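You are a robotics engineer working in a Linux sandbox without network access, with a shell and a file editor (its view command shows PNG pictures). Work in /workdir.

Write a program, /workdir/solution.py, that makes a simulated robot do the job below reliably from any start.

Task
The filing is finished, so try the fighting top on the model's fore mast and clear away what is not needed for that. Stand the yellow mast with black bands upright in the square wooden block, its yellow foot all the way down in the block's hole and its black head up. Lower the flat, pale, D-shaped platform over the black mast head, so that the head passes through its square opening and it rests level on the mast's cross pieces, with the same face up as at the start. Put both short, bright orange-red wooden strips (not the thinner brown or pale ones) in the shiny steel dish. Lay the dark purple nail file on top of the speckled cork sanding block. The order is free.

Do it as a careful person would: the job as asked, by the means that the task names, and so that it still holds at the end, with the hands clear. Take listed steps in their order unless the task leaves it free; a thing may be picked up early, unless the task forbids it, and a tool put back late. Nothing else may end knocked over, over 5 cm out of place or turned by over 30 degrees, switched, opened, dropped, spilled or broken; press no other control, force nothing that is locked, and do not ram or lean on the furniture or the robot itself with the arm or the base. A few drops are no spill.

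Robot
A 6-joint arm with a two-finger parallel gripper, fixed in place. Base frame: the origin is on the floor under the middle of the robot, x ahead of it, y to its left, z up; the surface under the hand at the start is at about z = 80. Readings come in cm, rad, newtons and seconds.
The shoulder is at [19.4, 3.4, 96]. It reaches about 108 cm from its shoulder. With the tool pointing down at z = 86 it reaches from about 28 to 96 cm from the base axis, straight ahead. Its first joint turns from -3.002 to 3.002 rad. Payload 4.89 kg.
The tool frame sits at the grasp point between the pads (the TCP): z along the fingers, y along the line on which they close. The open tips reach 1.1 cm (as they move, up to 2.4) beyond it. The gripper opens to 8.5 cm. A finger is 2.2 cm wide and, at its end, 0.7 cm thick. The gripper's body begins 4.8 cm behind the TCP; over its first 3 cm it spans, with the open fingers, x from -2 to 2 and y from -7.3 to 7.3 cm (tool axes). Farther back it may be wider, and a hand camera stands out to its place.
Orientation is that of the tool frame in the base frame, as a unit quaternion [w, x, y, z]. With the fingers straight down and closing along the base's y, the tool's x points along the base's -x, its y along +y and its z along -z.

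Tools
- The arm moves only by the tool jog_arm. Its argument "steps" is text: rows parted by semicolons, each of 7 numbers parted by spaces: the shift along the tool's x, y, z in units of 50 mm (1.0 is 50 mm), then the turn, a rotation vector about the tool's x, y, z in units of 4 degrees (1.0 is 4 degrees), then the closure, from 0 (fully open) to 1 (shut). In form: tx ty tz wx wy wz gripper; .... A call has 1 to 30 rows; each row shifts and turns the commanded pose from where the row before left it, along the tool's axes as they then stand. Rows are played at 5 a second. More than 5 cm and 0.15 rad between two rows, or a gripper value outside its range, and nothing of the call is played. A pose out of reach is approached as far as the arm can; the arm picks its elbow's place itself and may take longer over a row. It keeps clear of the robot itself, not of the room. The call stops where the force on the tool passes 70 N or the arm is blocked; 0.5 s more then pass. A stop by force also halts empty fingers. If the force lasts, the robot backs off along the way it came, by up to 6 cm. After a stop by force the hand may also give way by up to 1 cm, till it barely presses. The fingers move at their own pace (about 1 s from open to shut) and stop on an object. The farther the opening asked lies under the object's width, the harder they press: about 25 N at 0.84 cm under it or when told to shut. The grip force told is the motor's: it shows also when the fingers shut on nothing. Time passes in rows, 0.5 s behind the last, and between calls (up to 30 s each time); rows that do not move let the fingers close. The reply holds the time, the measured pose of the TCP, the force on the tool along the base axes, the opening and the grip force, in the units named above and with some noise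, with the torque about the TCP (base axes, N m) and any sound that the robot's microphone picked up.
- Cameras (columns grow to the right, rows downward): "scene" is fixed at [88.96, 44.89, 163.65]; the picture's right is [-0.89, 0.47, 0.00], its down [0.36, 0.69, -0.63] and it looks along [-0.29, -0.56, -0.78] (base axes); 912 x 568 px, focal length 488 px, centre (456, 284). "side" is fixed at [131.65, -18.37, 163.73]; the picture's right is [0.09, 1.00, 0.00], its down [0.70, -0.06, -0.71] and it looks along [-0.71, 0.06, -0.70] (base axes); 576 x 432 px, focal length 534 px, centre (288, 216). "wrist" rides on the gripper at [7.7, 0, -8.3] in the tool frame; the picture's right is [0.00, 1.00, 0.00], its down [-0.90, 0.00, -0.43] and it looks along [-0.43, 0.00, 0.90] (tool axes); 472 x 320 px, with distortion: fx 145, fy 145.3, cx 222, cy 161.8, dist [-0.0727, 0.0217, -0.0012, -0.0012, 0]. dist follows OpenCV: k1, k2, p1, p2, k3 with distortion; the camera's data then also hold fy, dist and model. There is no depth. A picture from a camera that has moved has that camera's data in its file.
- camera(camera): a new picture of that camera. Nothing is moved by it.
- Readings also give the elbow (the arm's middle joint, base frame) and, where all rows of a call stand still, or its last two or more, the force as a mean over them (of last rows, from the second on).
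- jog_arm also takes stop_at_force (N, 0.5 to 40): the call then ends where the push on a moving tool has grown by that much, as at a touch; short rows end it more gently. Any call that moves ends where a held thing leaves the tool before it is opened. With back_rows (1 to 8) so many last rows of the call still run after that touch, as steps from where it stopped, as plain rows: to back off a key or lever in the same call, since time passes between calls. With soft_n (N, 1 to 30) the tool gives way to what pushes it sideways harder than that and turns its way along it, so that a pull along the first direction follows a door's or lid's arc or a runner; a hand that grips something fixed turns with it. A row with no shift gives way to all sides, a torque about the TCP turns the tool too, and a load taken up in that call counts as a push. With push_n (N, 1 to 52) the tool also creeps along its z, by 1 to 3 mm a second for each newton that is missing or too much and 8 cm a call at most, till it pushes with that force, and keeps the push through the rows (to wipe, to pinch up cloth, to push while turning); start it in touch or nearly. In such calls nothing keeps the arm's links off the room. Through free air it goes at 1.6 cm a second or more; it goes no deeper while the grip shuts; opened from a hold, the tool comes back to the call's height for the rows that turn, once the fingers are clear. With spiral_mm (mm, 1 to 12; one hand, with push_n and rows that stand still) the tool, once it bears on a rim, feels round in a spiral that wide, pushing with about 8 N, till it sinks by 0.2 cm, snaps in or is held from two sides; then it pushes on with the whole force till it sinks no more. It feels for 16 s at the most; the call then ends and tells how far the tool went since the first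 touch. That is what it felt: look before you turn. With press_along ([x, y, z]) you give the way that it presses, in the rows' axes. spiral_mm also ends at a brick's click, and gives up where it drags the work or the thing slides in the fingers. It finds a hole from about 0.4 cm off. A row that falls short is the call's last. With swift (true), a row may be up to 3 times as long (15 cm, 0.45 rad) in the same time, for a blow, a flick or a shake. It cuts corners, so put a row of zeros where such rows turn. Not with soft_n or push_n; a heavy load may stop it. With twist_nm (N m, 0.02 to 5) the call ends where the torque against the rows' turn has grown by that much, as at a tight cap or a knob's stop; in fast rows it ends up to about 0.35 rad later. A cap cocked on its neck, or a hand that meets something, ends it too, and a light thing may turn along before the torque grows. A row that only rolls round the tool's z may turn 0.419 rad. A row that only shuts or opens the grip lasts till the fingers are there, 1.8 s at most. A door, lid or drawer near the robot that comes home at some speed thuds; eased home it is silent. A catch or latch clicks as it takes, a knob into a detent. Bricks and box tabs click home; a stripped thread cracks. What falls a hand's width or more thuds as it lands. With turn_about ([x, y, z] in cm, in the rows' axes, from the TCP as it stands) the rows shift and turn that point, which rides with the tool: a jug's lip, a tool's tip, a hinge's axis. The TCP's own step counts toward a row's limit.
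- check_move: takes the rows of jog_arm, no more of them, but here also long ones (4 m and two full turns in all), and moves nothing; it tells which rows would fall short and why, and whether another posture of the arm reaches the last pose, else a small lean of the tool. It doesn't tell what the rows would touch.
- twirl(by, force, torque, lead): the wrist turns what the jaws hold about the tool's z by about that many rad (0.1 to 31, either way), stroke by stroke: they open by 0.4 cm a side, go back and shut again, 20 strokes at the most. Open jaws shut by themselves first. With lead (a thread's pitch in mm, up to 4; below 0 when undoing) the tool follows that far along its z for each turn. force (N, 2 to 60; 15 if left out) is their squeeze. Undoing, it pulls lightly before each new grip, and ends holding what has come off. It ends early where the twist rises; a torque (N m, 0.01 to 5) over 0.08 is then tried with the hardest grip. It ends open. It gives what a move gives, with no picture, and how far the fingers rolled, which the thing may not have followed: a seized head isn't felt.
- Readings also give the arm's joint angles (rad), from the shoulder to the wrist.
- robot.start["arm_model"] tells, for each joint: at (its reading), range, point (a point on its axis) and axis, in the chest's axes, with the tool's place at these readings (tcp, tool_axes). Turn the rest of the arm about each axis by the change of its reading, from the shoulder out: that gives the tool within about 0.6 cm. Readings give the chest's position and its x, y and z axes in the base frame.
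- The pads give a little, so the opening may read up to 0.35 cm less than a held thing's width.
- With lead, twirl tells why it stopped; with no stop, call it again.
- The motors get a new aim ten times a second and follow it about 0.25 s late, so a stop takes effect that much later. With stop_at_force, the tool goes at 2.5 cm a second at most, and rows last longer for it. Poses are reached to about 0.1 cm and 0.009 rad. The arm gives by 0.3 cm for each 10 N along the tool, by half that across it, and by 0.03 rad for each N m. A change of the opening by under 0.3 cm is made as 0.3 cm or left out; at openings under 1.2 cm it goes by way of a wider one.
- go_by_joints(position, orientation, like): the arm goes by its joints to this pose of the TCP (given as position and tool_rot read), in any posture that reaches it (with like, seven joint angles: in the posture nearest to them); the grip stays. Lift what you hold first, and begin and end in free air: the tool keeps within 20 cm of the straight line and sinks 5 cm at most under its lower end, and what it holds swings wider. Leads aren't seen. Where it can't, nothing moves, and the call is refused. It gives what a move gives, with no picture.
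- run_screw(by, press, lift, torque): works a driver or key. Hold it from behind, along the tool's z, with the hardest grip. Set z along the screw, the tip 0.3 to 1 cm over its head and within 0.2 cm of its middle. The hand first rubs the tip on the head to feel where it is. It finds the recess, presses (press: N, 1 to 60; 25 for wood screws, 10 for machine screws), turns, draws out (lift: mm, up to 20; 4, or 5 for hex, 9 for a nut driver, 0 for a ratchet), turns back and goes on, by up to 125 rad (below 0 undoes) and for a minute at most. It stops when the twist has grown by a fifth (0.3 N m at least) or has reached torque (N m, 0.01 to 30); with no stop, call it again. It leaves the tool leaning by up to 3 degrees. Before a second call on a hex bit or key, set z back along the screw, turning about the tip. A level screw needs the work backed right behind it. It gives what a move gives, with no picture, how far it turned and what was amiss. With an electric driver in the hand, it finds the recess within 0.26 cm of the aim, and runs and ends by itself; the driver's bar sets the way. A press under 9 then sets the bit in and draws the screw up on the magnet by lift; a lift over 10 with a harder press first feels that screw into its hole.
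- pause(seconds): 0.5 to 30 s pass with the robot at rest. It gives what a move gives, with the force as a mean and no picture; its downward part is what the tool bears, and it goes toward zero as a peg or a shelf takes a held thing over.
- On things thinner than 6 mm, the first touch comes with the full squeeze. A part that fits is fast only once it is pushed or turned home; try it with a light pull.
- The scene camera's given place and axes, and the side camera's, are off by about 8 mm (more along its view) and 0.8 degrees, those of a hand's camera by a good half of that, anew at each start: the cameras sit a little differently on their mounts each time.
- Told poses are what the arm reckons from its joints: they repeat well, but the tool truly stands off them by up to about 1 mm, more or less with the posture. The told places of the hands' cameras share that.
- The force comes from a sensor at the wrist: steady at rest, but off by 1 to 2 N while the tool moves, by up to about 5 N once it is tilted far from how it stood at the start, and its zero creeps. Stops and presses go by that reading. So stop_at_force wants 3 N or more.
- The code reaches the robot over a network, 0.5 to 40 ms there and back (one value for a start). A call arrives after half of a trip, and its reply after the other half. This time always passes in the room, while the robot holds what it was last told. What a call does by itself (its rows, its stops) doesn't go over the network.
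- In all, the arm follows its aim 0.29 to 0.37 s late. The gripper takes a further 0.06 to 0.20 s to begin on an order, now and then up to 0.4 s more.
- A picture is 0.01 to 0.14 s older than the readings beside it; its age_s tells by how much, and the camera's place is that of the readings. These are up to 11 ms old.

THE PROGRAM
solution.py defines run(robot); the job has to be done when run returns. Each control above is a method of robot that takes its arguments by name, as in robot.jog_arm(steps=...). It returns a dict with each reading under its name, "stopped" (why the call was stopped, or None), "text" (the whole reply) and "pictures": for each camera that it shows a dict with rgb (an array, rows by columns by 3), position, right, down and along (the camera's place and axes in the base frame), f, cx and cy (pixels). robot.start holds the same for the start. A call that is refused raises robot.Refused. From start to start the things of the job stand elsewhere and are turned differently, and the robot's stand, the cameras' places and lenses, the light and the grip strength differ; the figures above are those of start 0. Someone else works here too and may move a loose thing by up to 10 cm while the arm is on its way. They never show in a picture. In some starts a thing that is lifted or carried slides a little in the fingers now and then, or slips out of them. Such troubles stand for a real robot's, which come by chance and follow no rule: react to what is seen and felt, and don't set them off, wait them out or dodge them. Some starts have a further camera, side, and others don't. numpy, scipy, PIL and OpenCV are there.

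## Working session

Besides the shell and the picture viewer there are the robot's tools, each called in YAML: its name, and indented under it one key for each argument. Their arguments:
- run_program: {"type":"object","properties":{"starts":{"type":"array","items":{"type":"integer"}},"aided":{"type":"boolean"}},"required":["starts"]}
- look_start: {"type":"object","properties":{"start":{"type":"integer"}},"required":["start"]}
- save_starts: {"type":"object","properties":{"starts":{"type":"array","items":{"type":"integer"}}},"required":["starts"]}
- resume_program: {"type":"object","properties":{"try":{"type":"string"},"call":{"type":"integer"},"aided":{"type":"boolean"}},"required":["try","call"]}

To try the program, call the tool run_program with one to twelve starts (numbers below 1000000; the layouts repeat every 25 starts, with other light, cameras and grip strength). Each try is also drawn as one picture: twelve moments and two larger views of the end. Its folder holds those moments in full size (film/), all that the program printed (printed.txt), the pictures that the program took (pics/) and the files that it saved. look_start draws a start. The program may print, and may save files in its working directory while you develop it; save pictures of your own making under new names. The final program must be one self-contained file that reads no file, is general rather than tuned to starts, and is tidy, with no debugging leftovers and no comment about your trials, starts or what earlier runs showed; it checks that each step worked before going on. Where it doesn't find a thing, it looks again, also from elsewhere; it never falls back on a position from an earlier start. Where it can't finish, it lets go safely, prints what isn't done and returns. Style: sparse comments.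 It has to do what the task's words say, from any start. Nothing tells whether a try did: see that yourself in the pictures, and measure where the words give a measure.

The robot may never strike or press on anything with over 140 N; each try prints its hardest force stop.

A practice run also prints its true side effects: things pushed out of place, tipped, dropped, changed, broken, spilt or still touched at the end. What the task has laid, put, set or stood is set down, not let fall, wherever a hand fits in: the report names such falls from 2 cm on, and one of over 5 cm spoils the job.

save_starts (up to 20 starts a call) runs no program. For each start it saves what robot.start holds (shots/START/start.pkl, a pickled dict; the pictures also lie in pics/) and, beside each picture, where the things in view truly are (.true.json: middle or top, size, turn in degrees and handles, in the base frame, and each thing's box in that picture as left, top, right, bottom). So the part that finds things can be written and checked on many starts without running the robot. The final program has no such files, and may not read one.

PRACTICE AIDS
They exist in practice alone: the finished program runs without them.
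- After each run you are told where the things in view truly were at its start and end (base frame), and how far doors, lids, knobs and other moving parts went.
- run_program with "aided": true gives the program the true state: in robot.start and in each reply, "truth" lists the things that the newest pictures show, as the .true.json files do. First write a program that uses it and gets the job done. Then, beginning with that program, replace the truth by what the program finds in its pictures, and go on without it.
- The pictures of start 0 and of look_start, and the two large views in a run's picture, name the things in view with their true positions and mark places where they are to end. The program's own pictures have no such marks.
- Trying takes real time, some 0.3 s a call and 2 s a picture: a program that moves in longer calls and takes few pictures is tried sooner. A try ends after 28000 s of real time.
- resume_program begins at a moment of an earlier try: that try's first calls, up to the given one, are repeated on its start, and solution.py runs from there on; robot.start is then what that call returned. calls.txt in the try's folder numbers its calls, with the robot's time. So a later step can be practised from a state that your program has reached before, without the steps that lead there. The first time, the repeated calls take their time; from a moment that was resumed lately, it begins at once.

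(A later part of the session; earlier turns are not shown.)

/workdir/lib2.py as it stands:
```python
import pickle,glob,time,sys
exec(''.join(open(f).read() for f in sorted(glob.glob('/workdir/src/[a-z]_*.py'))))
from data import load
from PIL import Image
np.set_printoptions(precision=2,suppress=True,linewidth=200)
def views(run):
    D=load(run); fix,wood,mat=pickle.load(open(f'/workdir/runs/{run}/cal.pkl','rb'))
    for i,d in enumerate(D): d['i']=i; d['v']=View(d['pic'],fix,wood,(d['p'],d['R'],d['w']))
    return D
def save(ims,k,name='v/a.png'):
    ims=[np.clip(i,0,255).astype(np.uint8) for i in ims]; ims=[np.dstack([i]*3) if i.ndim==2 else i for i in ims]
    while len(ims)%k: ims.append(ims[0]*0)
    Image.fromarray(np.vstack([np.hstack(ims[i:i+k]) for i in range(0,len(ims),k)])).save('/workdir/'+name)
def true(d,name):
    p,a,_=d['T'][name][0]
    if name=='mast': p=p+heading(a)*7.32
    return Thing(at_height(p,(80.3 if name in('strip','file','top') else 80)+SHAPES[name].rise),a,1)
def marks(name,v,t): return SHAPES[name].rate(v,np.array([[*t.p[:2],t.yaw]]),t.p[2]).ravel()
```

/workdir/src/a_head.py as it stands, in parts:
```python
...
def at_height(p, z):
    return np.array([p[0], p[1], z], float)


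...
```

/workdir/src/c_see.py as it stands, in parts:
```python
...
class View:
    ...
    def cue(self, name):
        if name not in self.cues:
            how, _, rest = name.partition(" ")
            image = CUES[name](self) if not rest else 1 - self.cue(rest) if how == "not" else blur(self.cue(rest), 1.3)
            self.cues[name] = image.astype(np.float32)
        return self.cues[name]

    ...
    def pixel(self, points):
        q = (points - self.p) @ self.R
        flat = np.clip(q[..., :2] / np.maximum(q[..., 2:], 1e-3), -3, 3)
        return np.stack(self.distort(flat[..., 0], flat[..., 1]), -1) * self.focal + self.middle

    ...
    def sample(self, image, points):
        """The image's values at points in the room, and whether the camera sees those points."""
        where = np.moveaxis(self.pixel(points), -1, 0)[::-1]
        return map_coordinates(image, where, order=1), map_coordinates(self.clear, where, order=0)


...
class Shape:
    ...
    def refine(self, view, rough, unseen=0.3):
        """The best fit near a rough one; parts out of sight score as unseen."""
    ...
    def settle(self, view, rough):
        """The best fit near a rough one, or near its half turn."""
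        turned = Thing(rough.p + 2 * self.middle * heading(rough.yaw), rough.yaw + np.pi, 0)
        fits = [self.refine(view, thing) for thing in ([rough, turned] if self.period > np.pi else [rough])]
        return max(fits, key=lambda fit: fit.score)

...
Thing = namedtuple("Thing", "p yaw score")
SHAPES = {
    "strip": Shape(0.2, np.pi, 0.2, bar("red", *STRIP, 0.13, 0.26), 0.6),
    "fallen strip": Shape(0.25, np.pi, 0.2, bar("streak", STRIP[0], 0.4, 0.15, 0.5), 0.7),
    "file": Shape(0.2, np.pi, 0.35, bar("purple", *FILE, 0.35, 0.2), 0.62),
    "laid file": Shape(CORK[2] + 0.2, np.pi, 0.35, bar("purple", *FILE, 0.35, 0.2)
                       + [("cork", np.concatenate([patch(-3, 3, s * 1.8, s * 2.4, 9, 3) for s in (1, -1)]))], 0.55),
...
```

run_program:
  starts: [2,3,4,5,6,8,9,10]
  aided: true

```text
start 2: the program ran to its end; ended at 360 s after 201 calls; force stops 0; side effects: none; picture: runs/014_start2/film.png
truly, at the start (base frame, cm): fore mast middle [61.7, -4.8, 81.8], turned 45.0 degrees; mast block socket top [42.4, -28.3, 80.8], turned -135.0 degrees; fighting top middle [76.2, -27.1, 80.5], turned -131.0 degrees; mast crosstrees top [55.0, -11.5, 82.6], turned 45.0 degrees; notched trestletree middle [80.8, -37.9, 80.5], turned -6.0 degrees; parts dish top [25.8, -48.9, 81.0], turned 42.0 degrees; notched trestletree middle [84.4, -41.1, 80.5], turned 28.0 degrees; nail file middle [80.0, -23.5, 80.5], turned -57.0 degrees; sanding block middle [82.7, 6.2, 81.5], turned 162.0 degrees; pin vice middle [78.6, -16.3, 81.0], turned -67.0 degrees; mast holding block middle [42.4, -28.3, 82.1], turned -135.0 degrees; walnut batten middle [69.2, -28.5, 80.4], turned -174.0 degrees; glue tube cap middle [81.8, -15.2, 81.0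], turned 174.0 degrees; glue tube middle [81.6, -17.1, 80.7], turned 174.0 degrees; black bottle cap middle [82.3, -22.2, 80.7], turned -135.0 degrees; marker cap middle [87.1, -12.6, 80.7], turned 111.0 degrees
truly, at the end (base frame, cm): fore mast middle [42.4, -28.3, 95.5], turned -135.0 degrees; mast block socket top [42.4, -28.3, 80.8], turned -135.0 degrees; fighting top middle [42.4, -28.2, 105.2], turned -135.0 degrees; mast crosstrees top [42.4, -28.3, 105.0], turned -135.0 degrees; notched trestletree middle [24.7, -49.3, 81.1], turned -70.0 degrees; parts dish top [25.8, -48.9, 81.0], turned 42.0 degrees; notched trestletree middle [26.9, -48.6, 81.1], turned -70.0 degrees; nail file middle [82.7, 6.0, 83.2], turned -18.0 degrees; sanding block middle [82.7, 6.2, 81.5], turned 162.0 degrees; mast holding block middle [42.4, -28.3, 82.1], turned -135.0 degrees; walnut batten middle [69.2, -28.5, 80.4], turned -174.0 degrees; empty zip bag middle [69.1, -36.5, 80.4], its own corners [[72.8, -29.6, 80.4], [60.6, -35.3, 80.4], [64.6, -43.7, 80.4], [76.8, -37.9, 80.4]], 100% lying open; drill switch middle [48.4, -70.0, 97.7], turned to -12.0 degrees (shut -12.0, open 12.0); steel parts dish middle [25.8, -48.9, 81.5], turned 42.0 degrees
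truly, parts that move: drill switch turns from -12 (shut) to 12 (open) degrees: -12 at the start, -12 to -12 on the way, -12 at the end; drill quill slides from 0 (shut) to 30 (open) mm: -0 at the start, -0 to -0 on the way, -0 at the end; drill feed lever turns from 0 (shut) to 60 (open) degrees: -0 at the start, -0 to -0 on the way, -0 at the end; drill chuck turns from 0 (shut) to 360 (open) degrees: 0 at the start, 0 to 0 on the way, 0 at the end; serving bobbin slides from 0 (shut) to 130 (open) mm: 0 at the start, 0 to 0 on the way, 0 at the end
Done.

start 3: the program ran to its end; ended at 301 s after 167 calls; force stops 0; side effects: none; picture: runs/014_start3/film.png
truly, at the start (base frame, cm): fore mast middle [61.7, -11.9, 81.8], turned 45.0 degrees; mast block socket top [42.4, -35.4, 80.8], turned -135.0 degrees; fighting top middle [76.2, -34.2, 80.5], turned -131.0 degrees; mast crosstrees top [55.0, -18.6, 82.6], turned 45.0 degrees; notched trestletree middle [59.5, -57.4, 80.5], turned -141.0 degrees; parts dish top [18.6, -59.2, 81.0], turned -68.0 degrees; notched trestletree middle [72.0, -52.5, 80.5], turned -128.0 degrees; nail file middle [79.9, -30.6, 80.5], turned -57.0 degrees; sanding block middle [82.5, 11.8, 81.5], turned -160.0 degrees
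truly, at the end (base frame, cm): fore mast middle [42.4, -35.4, 95.5], turned -135.0 degrees; mast block socket top [42.4, -35.4, 80.8], turned -135.0 degrees; fighting top middle [42.7, -35.4, 105.2], turned -135.0 degrees; mast crosstrees top [42.4, -35.4, 105.0], turned -135.0 degrees; notched trestletree middle [19.9, -59.0, 81.1], turned 100.0 degrees; parts dish top [18.6, -59.2, 81.0], turned -68.0 degrees; notched trestletree middle [17.5, -59.4, 81.1], turned -80.0 degrees; nail file middle [82.9, 11.9, 83.2], turned 20.0 degrees; sanding block middle [82.5, 11.8, 81.5], turned -160.0 degrees; mast holding block middle [42.4, -35.4, 82.1], turned -135.0 degrees; drill switch middle [48.4, -77.1, 97.7], turned to -12.0 degrees (shut -12.0, open 12.0); walnut batten middle [69.2, -35.6, 80.4], turned -174.0 degrees; empty zip bag middle [69.1, -43.5, 80.4], its own corners [[72.8, -36.7, 80.4], [60.7, -42.4, 80.4], [64.6, -50.8, 80.4], [76.8, -45.0, 80.4]], 100% lying open
truly, parts that move: drill switch turns from -12 (shut) to 12 (open) degrees: -12 at the start, -12 to -12 on the way, -12 at the end; drill quill slides from 0 (shut) to 30 (open) mm: -0 at the start, -0 to -0 on the way, -0 at the end; drill feed lever turns from 0 (shut) to 60 (open) degrees: -0 at the start, -0 to -0 on the way, -0 at the end; drill chuck turns from 0 (shut) to 360 (open) degrees: 0 at the start, 0 to 0 on the way, 0 at the end; serving crank turns from 0 (shut) to 360 (open) degrees: -0 at the start, -0 to -0 on the way, -0 at the end; serving bobbin slides from 0 (shut) to 130 (open) mm: 0 at the start, 0 to 0 on the way, 0 at the end; serving lay shaft turns from 0 (shut) to 360 (open) degrees: -0 at the start, -0 to -0 on the way, -0 at the end; vice knob turns from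 0 (shut) to 2160 (open) degrees: 0 at the start, 0 to 0 on the way, 0 at the end
Done.

start 4: the program ran to its end; ended at 297 s after 164 calls; force stops 0; side effects: none; picture: runs/014_start4/film.png
truly, at the start (base frame, cm): fore mast middle [58.1, -1.3, 81.8], turned 45.0 degrees; mast block socket top [38.9, -24.7, 80.8], turned -135.0 degrees; fighting top middle [72.7, -23.5, 80.5], turned -131.0 degrees; mast crosstrees top [51.4, -7.9, 82.6], turned 45.0 degrees; notched trestletree middle [57.5, -53.2, 80.5], turned 83.0 degrees; parts dish top [23.6, -25.9, 81.0], turned -47.0 degrees; notched trestletree middle [79.8, -36.5, 80.5], turned 101.0 degrees; nail file middle [76.4, -20.0, 80.5], turned -57.0 degrees; sanding block middle [83.0, 10.5, 81.5], turned 47.0 degrees; mast holding block middle [38.9, -24.7, 82.1], turned -135.0 degrees; steel parts dish middle [23.6, -25.9, 81.5], turned -47.0 degrees; walnut batten middle [65.7, -25.0, 80.4], turned -174.0 degrees; empty zip bag middle [65.5, -32.9, 80.4], its own corners [[69.3, -26.0, 80.4], [57.1, -31.8, 80.4], [61.1, -40.1, 80.4], [73.2, -34.4, 80.4]], 100% lying open; pin vice middle [75.1, -12.7, 81.0], turned -67.0 degrees
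truly, at the end (base frame, cm): fore mast middle [38.9, -24.8, 95.5], turned -135.0 degrees; mast block socket top [38.9, -24.7, 80.8], turned -135.0 degrees; fighting top middle [38.8, -24.6, 105.2], turned -135.0 degrees; mast crosstrees top [38.9, -24.8, 105.0], turned -135.0 degrees; notched trestletree middle [24.5, -25.4, 81.1], turned 120.0 degrees; parts dish top [23.6, -25.9, 81.0], turned -47.0 degrees; notched trestletree middle [22.4, -26.5, 81.1], turned 120.0 degrees; nail file middle [82.8, 10.8, 83.2], turned 47.0 degrees; sanding block middle [83.0, 10.5, 81.5], turned 47.0 degrees; mast holding block middle [38.9, -24.7, 82.1], turned -135.0 degrees; steel parts dish middle [23.6, -25.9, 81.5], turned -47.0 degrees; walnut batten middle [65.7, -25.0, 80.4], turned -174.0 degrees; empty zip bag middle [65.5, -32.9, 80.4], its own corners [[69.3, -26.0, 80.4], [57.1, -31.8, 80.4], [61.1, -40.1, 80.4], [73.2, -34.4, 80.4]], 100% lying open; drill switch middle [44.8, -66.5, 97.7], turned to -12.0 degrees (shut -12.0, open 12.0)
truly, parts that move: drill switch turns from -12 (shut) to 12 (open) degrees: -12 at the start, -12 to -12 on the way, -12 at the end; drill quill slides from 0 (shut) to 30 (open) mm: -0 at the start, -0 to -0 on the way, -0 at the end; drill feed lever turns from 0 (shut) to 60 (open) degrees: -0 at the start, -0 to -0 on the way, -0 at the end; drill chuck turns from 0 (shut) to 360 (open) degrees: 0 at the start, 0 to 0 on the way, 0 at the end
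Done.

start 5: the program ran to its end; ended at 404 s after 226 calls; force stops 0; side effects: none; picture: runs/014_start5/film.png
truly, at the start (base frame, cm): fore mast middle [68.7, -4.8, 81.8], turned 45.0 degrees; mast block socket top [49.5, -28.3, 80.8], turned -135.0 degrees; fighting top middle [83.3, -27.1, 80.5], turned -131.0 degrees; mast crosstrees top [62.1, -11.5, 82.6], turned 45.0 degrees; notched trestletree middle [71.9, -52.2, 80.5], turned -84.0 degrees; parts dish top [27.6, -35.6, 81.0], turned 56.0 degrees; notched trestletree middle [71.1, -26.7, 80.5], turned 82.0 degrees; nail file middle [87.0, -23.5, 80.5], turned -57.0 degrees; sanding block middle [80.7, 20.0, 81.5], turned -139.0 degrees
truly, at the end (base frame, cm): fore mast middle [49.6, -28.3, 95.5], turned -135.0 degrees; mast block socket top [49.5, -28.3, 80.8], turned -135.0 degrees; fighting top middle [49.2, -28.0, 105.2], turned 45.0 degrees; mast crosstrees top [49.6, -28.3, 105.0], turned -135.0 degrees; notched trestletree middle [28.6, -35.0, 81.1], turned -60.0 degrees; parts dish top [27.6, -35.6, 81.0], turned 56.0 degrees; notched trestletree middle [26.6, -36.1, 81.1], turned 120.0 degrees; nail file middle [80.7, 20.4, 83.2], turned 40.0 degrees; sanding block middle [80.7, 20.0, 81.5], turned -139.0 degrees; mast holding block middle [49.5, -28.3, 82.1], turned -135.0 degrees; walnut batten middle [76.3, -28.5, 80.4], turned -174.0 degrees; empty zip bag middle [76.1, -36.5, 80.4], its own corners [[79.9, -29.6, 80.4], [67.7, -35.3, 80.4], [71.7, -43.7, 80.4], [83.8, -37.9, 80.4]], 100% lying open; steel parts dish middle [27.6, -35.6, 81.5], turned 56.0 degrees; drill switch middle [55.5, -70.0, 97.7], turned to -12.0 degrees (shut -12.0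, open 12.0)
truly, parts that move: drill switch turns from -12 (shut) to 12 (open) degrees: -12 at the start, -12 to -12 on the way, -12 at the end; drill quill slides from 0 (shut) to 30 (open) mm: -0 at the start, -0 to -0 on the way, -0 at the end; drill chuck turns from 0 (shut) to 360 (open) degrees: 0 at the start, 0 to 0 on the way, 0 at the end; serving bobbin slides from 0 (shut) to 130 (open) mm: 0 at the start, 0 to 0 on the way, 0 at the end
Done.

start 6: the program ran to its end; ended at 431 s after 243 calls; force stops 0; side effects: none; picture: runs/014_start6/film.png
truly, at the start (base frame, cm): fore mast middle [58.1, -1.3, 81.8], turned 45.0 degrees; mast block socket top [38.9, -24.7, 80.8], turned -135.0 degrees; fighting top middle [72.7, -23.5, 80.5], turned -131.0 degrees; mast crosstrees top [51.4, -7.9, 82.6], turned 45.0 degrees; notched trestletree middle [76.6, -40.1, 80.5], turned 144.0 degrees; parts dish top [20.7, -43.8, 81.0], turned 161.0 degrees; notched trestletree middle [89.7, -32.2, 80.5], turned -61.0 degrees; nail file middle [76.4, -20.0, 80.5], turned -57.0 degrees; sanding block middle [76.2, 15.8, 81.5], turned 71.0 degrees; mast holding block middle [38.9, -24.7, 82.1], turned -135.0 degrees; steel parts dish middle [20.7, -43.8, 81.5], turned 161.0 degrees; cotton rag middle [34.8, -55.7, 80.1], its own corners [[33.3, -46.5, 80.1], [33.2, -46.7, 80.3], [43.6, -57.5, 80.2], [43.7, -57.3, 80.1]], 52% lying open; drill switch middle [44.8, -66.5, 97.7], turned to -12.0 degrees (shut -12.0, open 12.0); empty zip bag middle [65.5, -32.9, 80.4], its own corners [[69.3, -26.0, 80.4], [57.1, -31.8, 80.4], [61.1, -40.1, 80.4], [73.2, -34.4, 80.4]], 100% lying open; walnut batten middle [65.7, -25.0, 80.4], turned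 -174.0 degrees; drill quill middle [46.0, -70.0, 95.1], slid to -0.0 (shut 0.0, open 3.0)
truly, at the end (base frame, cm): fore mast middle [38.9, -24.7, 95.5], turned -135.0 degrees; mast block socket top [38.9, -24.7, 80.8], turned -135.0 degrees; fighting top middle [39.0, -24.7, 105.2], turned -135.0 degrees; mast crosstrees top [38.9, -24.7, 105.0], turned -135.0 degrees; notched trestletree middle [21.7, -43.3, 81.1], turned 110.0 degrees; parts dish top [20.7, -43.8, 81.0], turned 161.0 degrees; notched trestletree middle [19.3, -43.8, 81.1], turned -70.0 degrees; nail file middle [76.0, 16.1, 83.2], turned 71.0 degrees; sanding block middle [76.2, 15.8, 81.5], turned 71.0 degrees; mast holding block middle [38.9, -24.7, 82.1], turned -135.0 degrees; walnut batten middle [65.7, -25.0, 80.4], turned -174.0 degrees; empty zip bag middle [65.5, -32.9, 80.4], its own corners [[69.3, -26.0, 80.4], [57.1, -31.8, 80.4], [61.1, -40.1, 80.4], [73.2, -34.4, 80.4]], 100% lying open; drill switch middle [44.8, -66.5, 97.7], turned to -12.0 degrees (shut -12.0, open 12.0); steel parts dish middle [20.7, -43.8, 81.5], turned 161.0 degrees
truly, parts that move: drill switch turns from -12 (shut) to 12 (open) degrees: -12 at the start, -12 to -12 on the way, -12 at the end; drill quill slides from 0 (shut) to 30 (open) mm: -0 at the start, -0 to -0 on the way, -0 at the end; drill feed lever turns from 0 (shut) to 60 (open) degrees: -0 at the start, -0 to -0 on the way, -0 at the end; drill chuck turns from 0 (shut) to 360 (open) degrees: 0 at the start, 0 to 0 on the way, 0 at the end; serving bobbin slides from 0 (shut) to 130 (open) mm: 0 at the start, 0 to 0 on the way, 0 at the end; serving lay shaft turns from 0 (shut) to 360 (open) degrees: -0 at the start, -0 to -0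 on the way, -0 at the end
Done.

start 8: the program ran to its end; ended at 497 s after 264 calls; force stops 0; side effects: none; picture: runs/014_start8/film.png
truly, at the start (base frame, cm): fore mast middle [61.7, -4.8, 81.8], turned 45.0 degrees; mast block socket top [42.4, -28.3, 80.8], turned -135.0 degrees; fighting top middle [76.2, -27.1, 80.5], turned -131.0 degrees; mast crosstrees top [55.0, -11.5, 82.6], turned 45.0 degrees; notched trestletree middle [70.2, -54.4, 80.5], turned 175.0 degrees; parts dish top [17.7, -56.4, 81.0], turned -110.0 degrees; notched trestletree middle [82.0, -41.4, 80.5], turned -151.0 degrees; nail file middle [79.9, -23.5, 80.5], turned -57.0 degrees; sanding block middle [80.3, 19.8, 81.5], turned 173.0 degrees
truly, at the end (base frame, cm): fore mast middle [42.4, -28.3, 95.5], turned -135.0 degrees; mast block socket top [42.4, -28.3, 80.8], turned -135.0 degrees; fighting top middle [42.3, -28.1, 105.2], turned -135.0 degrees; mast crosstrees top [42.4, -28.3, 105.0], turned -135.0 degrees; notched trestletree middle [70.2, -54.4, 80.5], turned 175.0 degrees; parts dish top [17.7, -56.4, 81.0], turned -110.0 degrees; notched trestletree middle [18.7, -56.1, 81.1], turned 100.0 degrees; nail file middle [80.4, 19.7, 83.2], turned -6.0 degrees; sanding block middle [80.3, 19.8, 81.5], turned 173.0 degrees; mast holding block middle [42.4, -28.3, 82.1], turned -135.0 degrees; drill switch middle [48.4, -70.0, 97.7], turned to -12.0 degrees (shut -12.0, open 12.0); walnut batten middle [69.2, -28.5, 80.4], turned -174.0 degrees; empty zip bag middle [69.1, -36.5, 80.4], its own corners [[72.8, -29.6, 80.4], [60.7, -35.3, 80.4], [64.6, -43.7, 80.4], [76.8, -37.9, 80.4]], 100% lying open
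truly, parts that move: drill switch turns from -12 (shut) to 12 (open) degrees: -12 at the start, -12 to -12 on the way, -12 at the end; drill quill slides from 0 (shut) to 30 (open) mm: -0 at the start, -0 to -0 on the way, -0 at the end; drill feed lever turns from 0 (shut) to 60 (open) degrees: -0 at the start, -0 to -0 on the way, -0 at the end; drill chuck turns from 0 (shut) to 360 (open) degrees: 0 at the start, 0 to 0 on the way, 0 at the end; serving bobbin slides from 0 (shut) to 130 (open) mm: 0 at the start, 0 to 0 on the way, 0 at the end; serving lay shaft turns from 0 (shut) to 360 (open) degrees: -0 at the start, -0 to -0 on the way, -0 at the end; serving crank turns from 0 (shut) to 360 (open) degrees: -0 at the start, -0 to -0 on the way, -0 at the end; sanding disc turns from 0 (shut) to 360 (open) degrees: 0 at the start, 0 to 0 on the way, 0 at the end
Not done: put both strips in the dish (the orange strip was not found)

start 9: the program ran to its end; ended at 529 s after 315 calls; force stops 0; side effects: none; picture: runs/014_start9/film.png
truly, at the start (base frame, cm): fore mast middle [61.7, 2.3, 81.8], turned 45.0 degrees; mast block socket top [42.4, -21.2, 80.8], turned -135.0 degrees; fighting top middle [76.2, -20.0, 80.5], turned -131.0 degrees; mast crosstrees top [55.0, -4.4, 82.6], turned 45.0 degrees; notched trestletree middle [70.9, -39.6, 80.5], turned 83.0 degrees; parts dish top [25.2, -36.9, 81.0], turned 35.0 degrees; notched trestletree middle [70.2, -13.9, 80.5], turned -20.0 degrees; nail file middle [80.0, -16.4, 80.5], turned -57.0 degrees; sanding block middle [85.9, 23.1, 81.5], turned -4.0 degrees; mast holding block middle [42.4, -21.2, 82.1], turned -135.0 degrees; steel parts dish middle [25.2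, -36.9, 81.5], turned 35.0 degrees; cotton rag middle [38.3, -52.2, 80.1], its own corners [[36.8, -43.0, 80.1], [36.8, -43.2, 80.3], [47.2, -53.9, 80.2], [47.2, -53.8, 80.1]], 52% lying open; drill switch middle [48.4, -62.9, 97.7], turned to -12.0 degrees (shut -12.0, open 12.0); drill quill middle [49.5, -66.5, 95.1], slid to -0.0 (shut 0.0, open 3.0); empty zip bag middle [69.1, -29.4, 80.4], its own corners [[72.8, -22.5, 80.4], [60.7, -28.2, 80.4], [64.6, -36.6, 80.4], [76.8, -30.9, 80.4]], 100% lying open; drill feed lever middle [45.4, -69.1, 102.1], turned to -0.0 degrees (shut 0.0, open 60.0)
truly, at the end (base frame, cm): fore mast middle [42.4, -21.2, 95.5], turned -134.0 degrees; mast block socket top [42.4, -21.2, 80.8], turned -134.0 degrees; fighting top middle [42.4, -21.1, 105.2], turned -135.0 degrees; mast crosstrees top [42.4, -21.2, 105.0], turned -134.0 degrees; notched trestletree middle [24.1, -37.5, 81.1], turned 120.0 degrees; parts dish top [25.2, -36.9, 81.0], turned 35.0 degrees; notched trestletree middle [26.1, -36.3, 81.2], turned -60.0 degrees; nail file middle [85.9, 23.0, 83.2], turned -4.0 degrees; sanding block middle [85.9, 23.1, 81.5], turned -4.0 degrees; mast holding block middle [42.4, -21.2, 82.1], turned -134.0 degrees; walnut batten middle [69.2, -21.4, 80.4], turned -174.0 degrees; empty zip bag middle [69.1, -29.4, 80.4], its own corners [[72.8, -22.5, 80.4], [60.7, -28.2, 80.4], [64.6, -36.6, 80.4], [76.8, -30.9, 80.4]], 100% lying open; steel parts dish middle [25.2, -36.9, 81.5], turned 35.0 degrees; drill switch middle [48.4, -62.9, 97.7], turned to -12.0 degrees (shut -12.0, open 12.0)
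truly, parts that move: drill switch turns from -12 (shut) to 12 (open) degrees: -12 at the start, -12 to -12 on the way, -12 at the end; drill quill slides from 0 (shut) to 30 (open) mm: -0 at the start, -0 to -0 on the way, -0 at the end; drill feed lever turns from 0 (shut) to 60 (open) degrees: -0 at the start, -0 to -0 on the way, -0 at the end; drill chuck turns from 0 (shut) to 360 (open) degrees: 0 at the start, 0 to 0 on the way, 0 at the end; serving bobbin slides from 0 (shut) to 130 (open) mm: 0 at the start, 0 to 0 on the way, 0 at the end
Done.

start 10: the program ran to its end; ended at 394 s after 232 calls; force stops 0; side effects: none; picture: runs/014_start10/film.png
truly, at the start (base frame, cm): fore mast middle [65.2, -1.3, 81.8], turned 45.0 degrees; mast block socket top [46.0, -24.7, 80.8], turned -135.0 degrees; fighting top middle [83.2, -38.9, 80.5], turned 170.0 degrees; mast crosstrees top [58.5, -7.9, 82.6], turned 45.0 degrees; notched trestletree middle [62.2, -44.9, 80.5], turned 27.0 degrees; parts dish top [21.0, -42.2, 81.0], turned 110.0 degrees; notched trestletree middle [71.4, -17.4, 80.5], turned 11.0 degrees; nail file middle [83.5, -20.0, 80.5], turned -57.0 degrees; sanding block middle [93.1, 21.5, 81.5], turned 77.0 degrees; mast holding block middle [46.0, -24.7, 82.1], turned -135.0 degrees; pin vice middle [82.2, -12.7, 81.0], turned -67.0 degrees; walnut batten middle [72.7, -25.0, 80.4], turned -174.0 degrees; glue tube middle [85.2, -13.6, 80.7], turned 174.0 degrees; black bottle cap middle [85.9, -18.6, 80.7], turned -135.0 degrees; empty zip bag middle [72.6, -32.9, 80.4], its own corners [[76.4, -26.0, 80.4], [64.2, -31.8, 80.4], [68.1, -40.1, 80.4], [80.3, -34.4, 80.4]], 100% lying open; paper scrap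 middle [87.9, -17.4, 80.4], its own corners [[87.0, -14.8, 80.3], [83.9, -18.5, 80.3], [89.9, -20.9, 80.4], [90.8, -17.3, 80.6]], 100% lying open
truly, at the end (base frame, cm): fore mast middle [46.0, -24.7, 95.5], turned -135.0 degrees; mast block socket top [46.0, -24.7, 80.8], turned -135.0 degrees; fighting top middle [46.2, -24.9, 105.2], turned -135.0 degrees; mast crosstrees top [46.0, -24.7, 105.0], turned -135.0 degrees; notched trestletree middle [19.6, -41.4, 81.2], turned -70.0 degrees; parts dish top [21.0, -42.2, 81.0], turned 110.0 degrees; notched trestletree middle [22.2, -41.8, 81.1], turned -70.0 degrees; nail file middle [92.9, 21.6, 83.2], turned -101.0 degrees; sanding block middle [93.1, 21.5, 81.5], turned 77.0 degrees; mast holding block middle [46.0, -24.7, 82.1], turned -135.0 degrees; walnut batten middle [72.7, -25.0, 80.4], turned -174.0 degrees; empty zip bag middle [72.6, -32.9, 80.4], its own corners [[76.4, -26.0, 80.4], [64.2, -31.8, 80.4], [68.1, -40.1, 80.4], [80.3, -34.4, 80.4]], 100% lying open; drill switch middle [51.9, -66.5, 97.7], turned to -12.0 degrees (shut -12.0, open 12.0)
truly, parts that move: drill switch turns from -12 (shut) to 12 (open) degrees: -12 at the start, -12 to -12 on the way, -12 at the end; drill quill slides from 0 (shut) to 30 (open) mm: -0 at the start, -0 to -0 on the way, -0 at the end; drill feed lever turns from 0 (shut) to 60 (open) degrees: -0 at the start, -0 to -0 on the way, -0 at the end; drill chuck turns from 0 (shut) to 360 (open) degrees: 0 at the start, 0 to 0 on the way, 0 at the end; serving lay shaft turns from 0 (shut) to 360 (open) degrees: -0 at the start, -0 to -0 on the way, -0 at the end; serving crank turns from 0 (shut) to 360 (open) degrees: -0 at the start, -0 to -0 on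 the way, -0 at the end; serving bobbin slides from 0 (shut) to 130 (open) mm: 0 at the start, 0 to 0 on the way, 0 at the end; vice knob turns from 0 (shut) to 2160 (open) degrees: 0 at the start, 0 to 0 on the way, 0 at the end
Done.
```

```bash
cd /workdir && python3 notable.py 014 | cut -c1-190; grep -n "leads strip\|inspect strip" runs/014_start8/dbg.txt | cut -c1-200 | head -12; cat > t28.py <<'E'
from lib2 import *
D=views('014_start8')
t=Thing(np.array([70.2,-54.4,80.5]),np.radians(175),1)
ims=[]
for d in D:
    v=d['v']; px=v.pixel(t.p); dist=np.linalg.norm(v.p-t.p)
    if v.sample(v.light,t.p[None])[1][0] and dist<36:
        f=SHAPES['strip'].refine(v,t)
        print(d['i'],d['tag'][-25:],'%.0f'%dist,'%.2f'%f.score,marks('strip',v,f))
        x,y=px.astype(int); im=np.pad(v.rgb,((50,50),(50,50),(0,0)))[y:y+100,x:x+100]
        cu=np.pad(v.cue('red'),50)[y:y+100,x:x+100]
        if len(ims)<6: ims.append(cv2.resize(np.vstack([im,np.dstack([cu*255]*3)]),None,fx=3,fy=3,interpolation=cv2.INTER_CUBIC))
save(ims,6)
E
python3 -W ignore t28.py | head -20
```

```text
014_start2 END t 360.1 calls 201 cpu 19 cal 0.009 probes 1 park 0 Fmax 5 low {}
     #54 [grip strip] !! clear_strip Dropped it slipped out of the fingers
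     #59 [clear_strip #58] = inspect fallen strip None
     #136 ~held mast err [ 0.52 -0.02 -0.7 ] tilt 4 yaw -136.0
     #160 [grip top] !! find_head Dropped it slipped out of the fingers
014_start3 END t 301.1 calls 167 cpu 19 cal 0.010 probes 2 park 0 Fmax 3 low {}
014_start4 END t 297.4 calls 164 cpu 18 cal 0.007 probes 1 park 0 Fmax 6 low {}
     #41 [clear_strip #40] = inspect strip None
014_start5 END t 404.3 calls 226 cpu 24 cal 0.008 probes 7 park 1 Fmax 5 low {'confcork': 0.73, 'insptop': 0.69}
     #41 [clear_strip #40] = inspect strip None
     #54 ~held strip err [-0.08 -0.03 -0.03] tilt 5 yaw -60.0
     #160 [fit_top #159] = inspect top None
     #162 [fit_top #159] = inspect top None
     #165 [fit_top #159] = inspect top None
     #177 [sweep #166] = inspect top None
     #179 [sweep #166] = inspect top None
     #181 [sweep #166] = inspect top None
     #183 [sweep #166] = inspect top None
     #183 [sweep #166] !! fit_top Missing the platform was not found
014_start6 END t 431.3 calls 243 cpu 21 cal 0.011 probes 2 park 0 Fmax 4 low {}
     #31 [grip strip] !! clear_strip Dropped it slipped out of the fingers
     #47 [grip fallen] !! clear_strip Dropped it slipped out of the fingers
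     #55 [grip fallen] !! confirm Trouble the orange strip is not where it was
     #84 [clear_strip #83] = inspect strip None
     #96 [grip strip] !! grip Dropped it slipped out of the fingers
     #101 [clear_strip #100] = inspect fallen strip None
     #114 [grip strip] !! clear_strip Dropped it slipped out of the fingers
014_start8 END t 496.6 calls 264 cpu 31 cal 0.013 probes 4 park 0 Fmax 7 low {}
     #41 [clear_strip #40] = inspect strip None
     #43 [clear_strip #40] = inspect strip None
     #55 [sweep #44] = inspect strip None
     #55 [sweep #44] !! clear_strip Missing the orange strip was not found
     #60 [clear_strip #59] = inspect strip None
     #72 [sweep #61] = inspect strip None
     #72 [sweep #61] !! clear_strip Missing the orange strip was not found
     #173 [clear_strip #171] = inspect strip None
     #185 [sweep #174] = inspect strip None
     #185 [sweep #174] !! clear_strip Missing the orange strip was not found
     #192 [clear_strip #190] = inspect strip None
     #204 [sweep #193] = inspect strip None
     #204 [sweep #193] !! clear_strip Missing the orange strip was not found
     #221 [clear_strip #219] = inspect strip None
014_start9 END t 528.5 calls 315 cpu 23 cal 0.008 probes 26 park 0 Fmax 5 low {}
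     #41 [clear_strip #40] = inspect strip None
     #54 [grip strip] !! clear_strip Dropped it slipped out of the fingers
     #120 [grip mast] ~SOUND ['heard: thud']
     #120 [grip mast] !! come_to_block Dropped it slipped out of the fingers
     #127 [take_mast #126] = inspect mast None
     #129 [take_mast #126] = inspect mast None
     #131 [take_mast #126] = inspect mast None
     #143 [sweep #132] = inspect mast None
     #145 [sweep #132] = inspect mast None
     #168 ~held mast err [ 0.34 -0.02 -0.44] tilt 3 yaw -129.0
     #198 ~held mast err [ 0.33 -0.05 -0.31] tilt 3 yaw -129.0
014_start10 END t 394.4 calls 232 cpu 20 cal 0.010 probes 6 park 1 Fmax 6 low {'inspstrip': 0.68, 'inspcork': 0.64}
     #41 [clear_strip #40] = inspect strip None
     #53 [grip strip] !! grip Dropped it slipped out of the fingers
     #58 [clear_strip #57] = inspect fallen strip None
     #71 [grip strip] !! clear_strip Dropped it slipped out of the fingers
     #142 [take_mast #140] = inspect mast None
     #158 ~held mast err [-0.62 -0.02  0.31] tilt 5 yaw -135.0
     #161 ~held mast err [-0.6   0.03  0.34] tilt 5 yaw -135.0
30: = leads strip [ 82. -41.] 0.85 | [105.  -5.] 0.46
33: = inspect strip ([ 81.84 -41.35  80.5 ] 28.3 s0.83 ERR [-0.12  0.12] -0.7, )
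64: = leads strip [ 82. -41.] 0.85 | [105.  -5.] 0.46
67: = inspect strip None
70: = inspect strip None
83: = leads strip [ 19. -56.] 0.84 | [105.  -5.] 0.52 | [105.  -5.] 0.52
86: = inspect strip None
94: = leads strip [ 19. -56.] 0.84 | [105.  -5.] 0.52 | [105.  -5.] 0.52
97: = inspect strip None
110: = leads strip [ 19. -56.] 0.85 | [105.  -5.] 0.50
113: = inspect strip None
275: = leads strip [ 19. -56.] 0.85 | [105.  -5.] 0.50
3 sweep 29 0.50 [0.51 0.98 0.98 0.98 0.98]
5 sweep 36 0.28 [0.29 0.95 0.93 0.98 0.5 ]
9 clear_strip/inspect strip 25 0.85 [0.86 0.98 0.98 0.98 0.98]
13 clear_strip/inspect strip 25 0.86 [0.87 0.98 0.98 0.98 0.98]
18 clear_strip/sweep 29 0.47 [0.48 0.98 0.98 0.98 0.98]
26 clear_strip/sweep 29 0.46 [0.47 0.98 0.98 0.98 0.98]
31 le/grip file/confirm file 35 0.54 [0.55 0.9  0.91 0.98 0.98]
52 clear_strip/sweep 29 0.51 [0.51 0.98 0.98 0.98 0.98]
60 clear_strip/sweep 29 0.48 [0.49 0.98 0.98 0.98 0.98]
71 clear_strip/sweep 29 0.48 [0.49 0.98 0.98 0.98 0.98]
79 clear_strip/sweep 29 0.45 [0.46 0.98 0.98 0.98 0.98]
```

View /workdir/v/a.png

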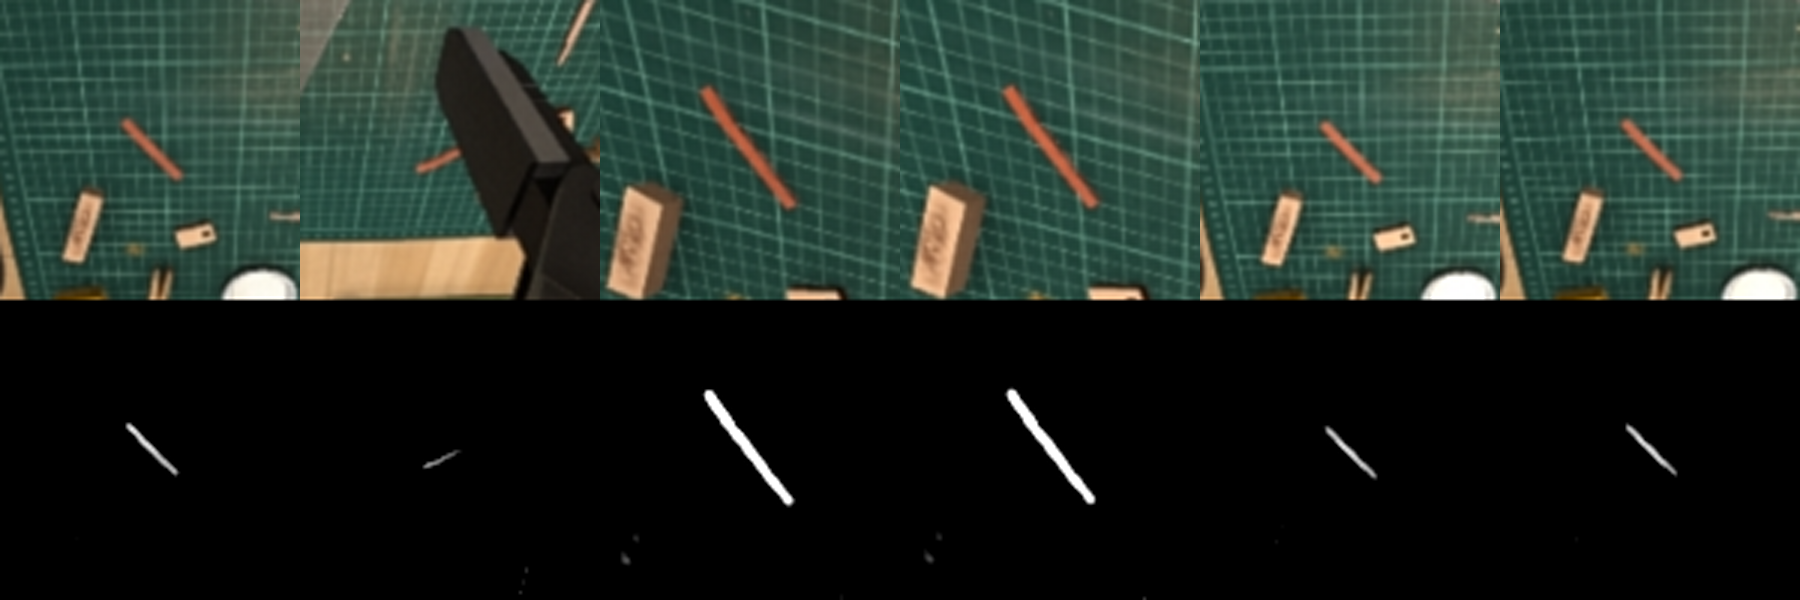

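```bash
cd /workdir && cat > t29.py <<'E'
from lib2 import *
ims=[]
def show(run,name,tag,k,size=70,z=None,skip=0):
    D=views(run); n=0
    for d in D:
        if tag not in d['tag'] or 'inspect' not in d['tag']: continue
        t=true(d,name)
        if z: t=t._replace(p=at_height(t.p,z))
        v=d['v']; dist=np.linalg.norm(v.p-t.p)
        if dist>34: continue
        if skip: skip-=1; continue
        f=SHAPES[name].settle(v,t)
        print(run,d['i'],d['tag'][-25:],'%.0f'%dist,d['T'][name][0],'%.2f'%f.score,marks(name,v,f))
        x,y=v.pixel(t.p).astype(int); im=np.pad(v.rgb,((size,size),(size,size),(0,0)))[y:y+2*size,x:x+2*size]
        cu=np.pad(v.cue(SHAPES[name].parts[0][0]),size)[y:y+2*size,x:x+2*size]
        if n<k: ims.append(cv2.resize(np.vstack([im,np.dstack([cu*255]*3)]),(300,600),interpolation=cv2.INTER_CUBIC))
        n+=1
show('014_start5','top','fit_top',2,50,80.2)
show('014_start9','mast','take_mast',3,150,skip=1)
show('014_start10','mast','take_mast',1,150)
save(ims,6)
E
python3 -W ignore t29.py | cut -c1-220; grep -n "leads\|inspect\|MOVED" runs/014_start9/dbg.txt | sed -n '/mast/p' | cut -c1-200;  grep -n "leads\|inspect\|MOVED" runs/014_start10/dbg.txt | sed -n '/mast/p' | cut -c1-200
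```

```text
014_start5 33 fit_top/inspect top 21 (array([75.8, -8.8, 80.2]), np.float64(-2.3736477827122884), 0) 0.66 [0.96 0.98 0.66 0.87]
014_start5 34 fit_top/inspect top 23 (array([75.8, -8.8, 80.2]), np.float64(-2.3736477827122884), 0) 0.71 [0.72 0.94 0.86 0.87]
177:  = leads mast [67.  8.] 0.90 | [67.  8.] 0.90 | [68.  9.] 0.70 | [69.  9.] 0.53 | [71. 14.] 0.30
180:  = inspect mast ([66.92  7.64 81.17] 45.2 s0.91 ERR [0.15 0.09] 0.2, )
203:  ~MOVED mast [64.9 -5.1 81.8] 63.0 85
211:  = inspect mast None
212:  = leads mast [67.  8.] 0.90 | [67.  8.] 0.90 | [68.  9.] 0.70 | [69.  9.] 0.53 | [71. 14.] 0.30
215:  = inspect mast None
218:  = inspect mast None
231:  = leads mast [68.  2.] 0.89 | [68.  2.] 0.89 | [68.  2.] 0.87 | [68.  1.] 0.73 | [ 78. -57.] 0.35
234:  = inspect mast None
237:  = inspect mast None
242:  = inspect mast ([68.33  1.64 81.17] 422.8 s0.90 ERR [0.24 0.01] -0.2, )
397:  ~MOVED mast [ 42.3 -21.3  95.6] -134.0 0
225:  = leads mast [71.  4.] 0.89 | [71.  4.] 0.89 | [72.  6.] 0.75 | [75. 10.] 0.30 | [61. -6.] 0.30
230:  = inspect mast None
235:  = inspect mast ([70.64  4.04 81.17] 45.1 s0.91 ERR [ 0.3  -0.07] 0.1, )
292:  ~MOVED mast [ 46.  -24.9  95.6] -135.0 1Traceback (most recent call last):
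  File "/workdir/t29.py", line 18, in <module>
    show('014_start5','top','fit_top',2,50,80.2)
    ~~~~^^^^^^^^^^^^^^^^^^^^^^^^^^^^^^^^^^^^^^^^
  File "/workdir/t29.py", line 16, in show
    if n<k: ims.append(cv2.resize(np.vstack([im,np.dstack([cu*255]*3)]),(300,600),interpolation=cv2.INTER_CUBIC))
                       ~~~~~~~~~~^^^^^^^^^^^^^^^^^^^^^^^^^^^^^^^^^^^^^^^^^^^^^^^^^^^^^^^^^^^^^^^^^^^^^^^^^^^^^^^
cv2.error: OpenCV(4.12.0) /io/opencv/modules/imgproc/src/resize.cpp:4208: error: (-215:Assertion failed) !ssize.empty() in function 'resize'
```

View /workdir/v/a.png

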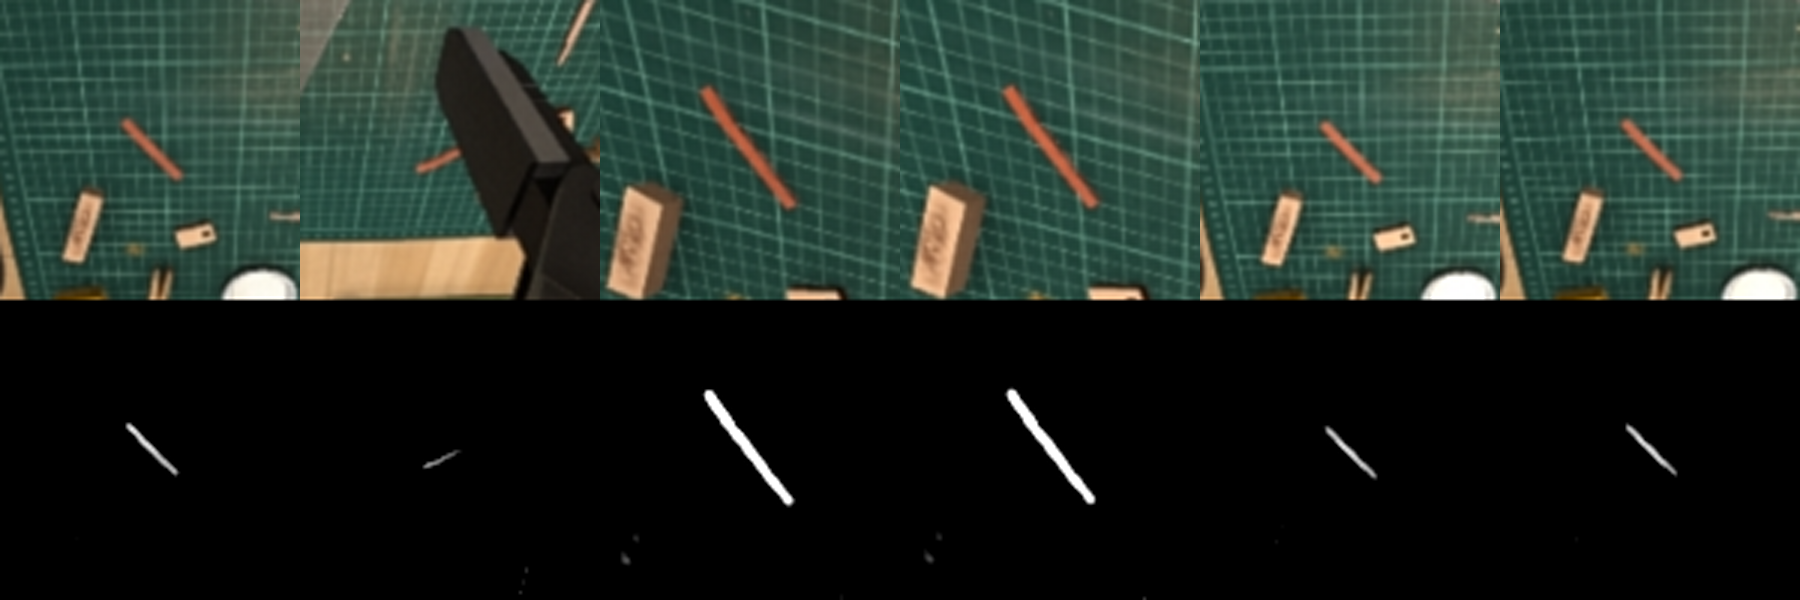

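```bash
cd /workdir && sed -i 's/        if dist>34: continue/        if dist>34 or not (0<v.pixel(t.p)[0]<472 and 0<v.pixel(t.p)[1]<320): continue/' t29.py && python3 -W ignore t29.py | cut -c1-220
```

```text
014_start5 33 fit_top/inspect top 21 (array([75.8, -8.8, 80.2]), np.float64(-2.3736477827122884), 0) 0.66 [0.96 0.98 0.66 0.87]
014_start5 41 fit_top/inspect top 21 (array([75.8, -8.8, 80.2]), np.float64(-2.3736477827122884), 0) 0.62 [0.96 0.98 0.62 0.87]
014_start5 45 fit_top/inspect top 21 (array([75.8, -8.8, 80.2]), np.float64(-2.3736477827122884), 0) 0.68 [0.95 0.98 0.69 0.86]
014_start9 32 st/take_mast/inspect mast 22 (array([64.9, -5.1, 81.8]), np.float64(1.0995574287564276), 85) 0.30 [0.91 0.93 0.98 0.5 ]
014_start9 33 st/take_mast/inspect mast 23 (array([64.9, -5.1, 81.8]), np.float64(1.0995574287564276), 85) 0.30 [0.89 0.89 0.98 0.5 ]
014_start9 34 st/take_mast/inspect mast 25 (array([64.9, -5.1, 81.8]), np.float64(1.0995574287564276), 85) 0.30 [0.82 0.9  0.98 0.5 ]
014_start9 40 st/take_mast/inspect mast 21 (array([64.9, -5.1, 81.8]), np.float64(1.0995574287564276), 85) 0.90 [0.97 0.91 0.98 0.98]
014_start9 42 st/take_mast/inspect mast 22 (array([64.9, -5.1, 81.8]), np.float64(1.0995574287564276), 85) 0.91 [0.97 0.92 0.98 0.98]
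014_start9 43 st/take_mast/inspect mast 21 (array([64.9, -5.1, 81.8]), np.float64(1.0995574287564276), 85) 0.90 [0.97 0.91 0.98 0.98]
014_start10 33 st/take_mast/inspect mast 22 (array([65.2, -1.3, 81.8]), np.float64(0.7853981633974483), 85) 0.90 [0.97 0.9  0.98 0.98]
014_start10 34 st/take_mast/inspect mast 23 (array([65.2, -1.3, 81.8]), np.float64(0.7853981633974483), 85) 0.90 [0.98 0.91 0.98 0.98]
014_start10 35 st/take_mast/inspect mast 22 (array([65.2, -1.3, 81.8]), np.float64(0.7853981633974483), 85) 0.91 [0.96 0.92 0.98 0.98]
```

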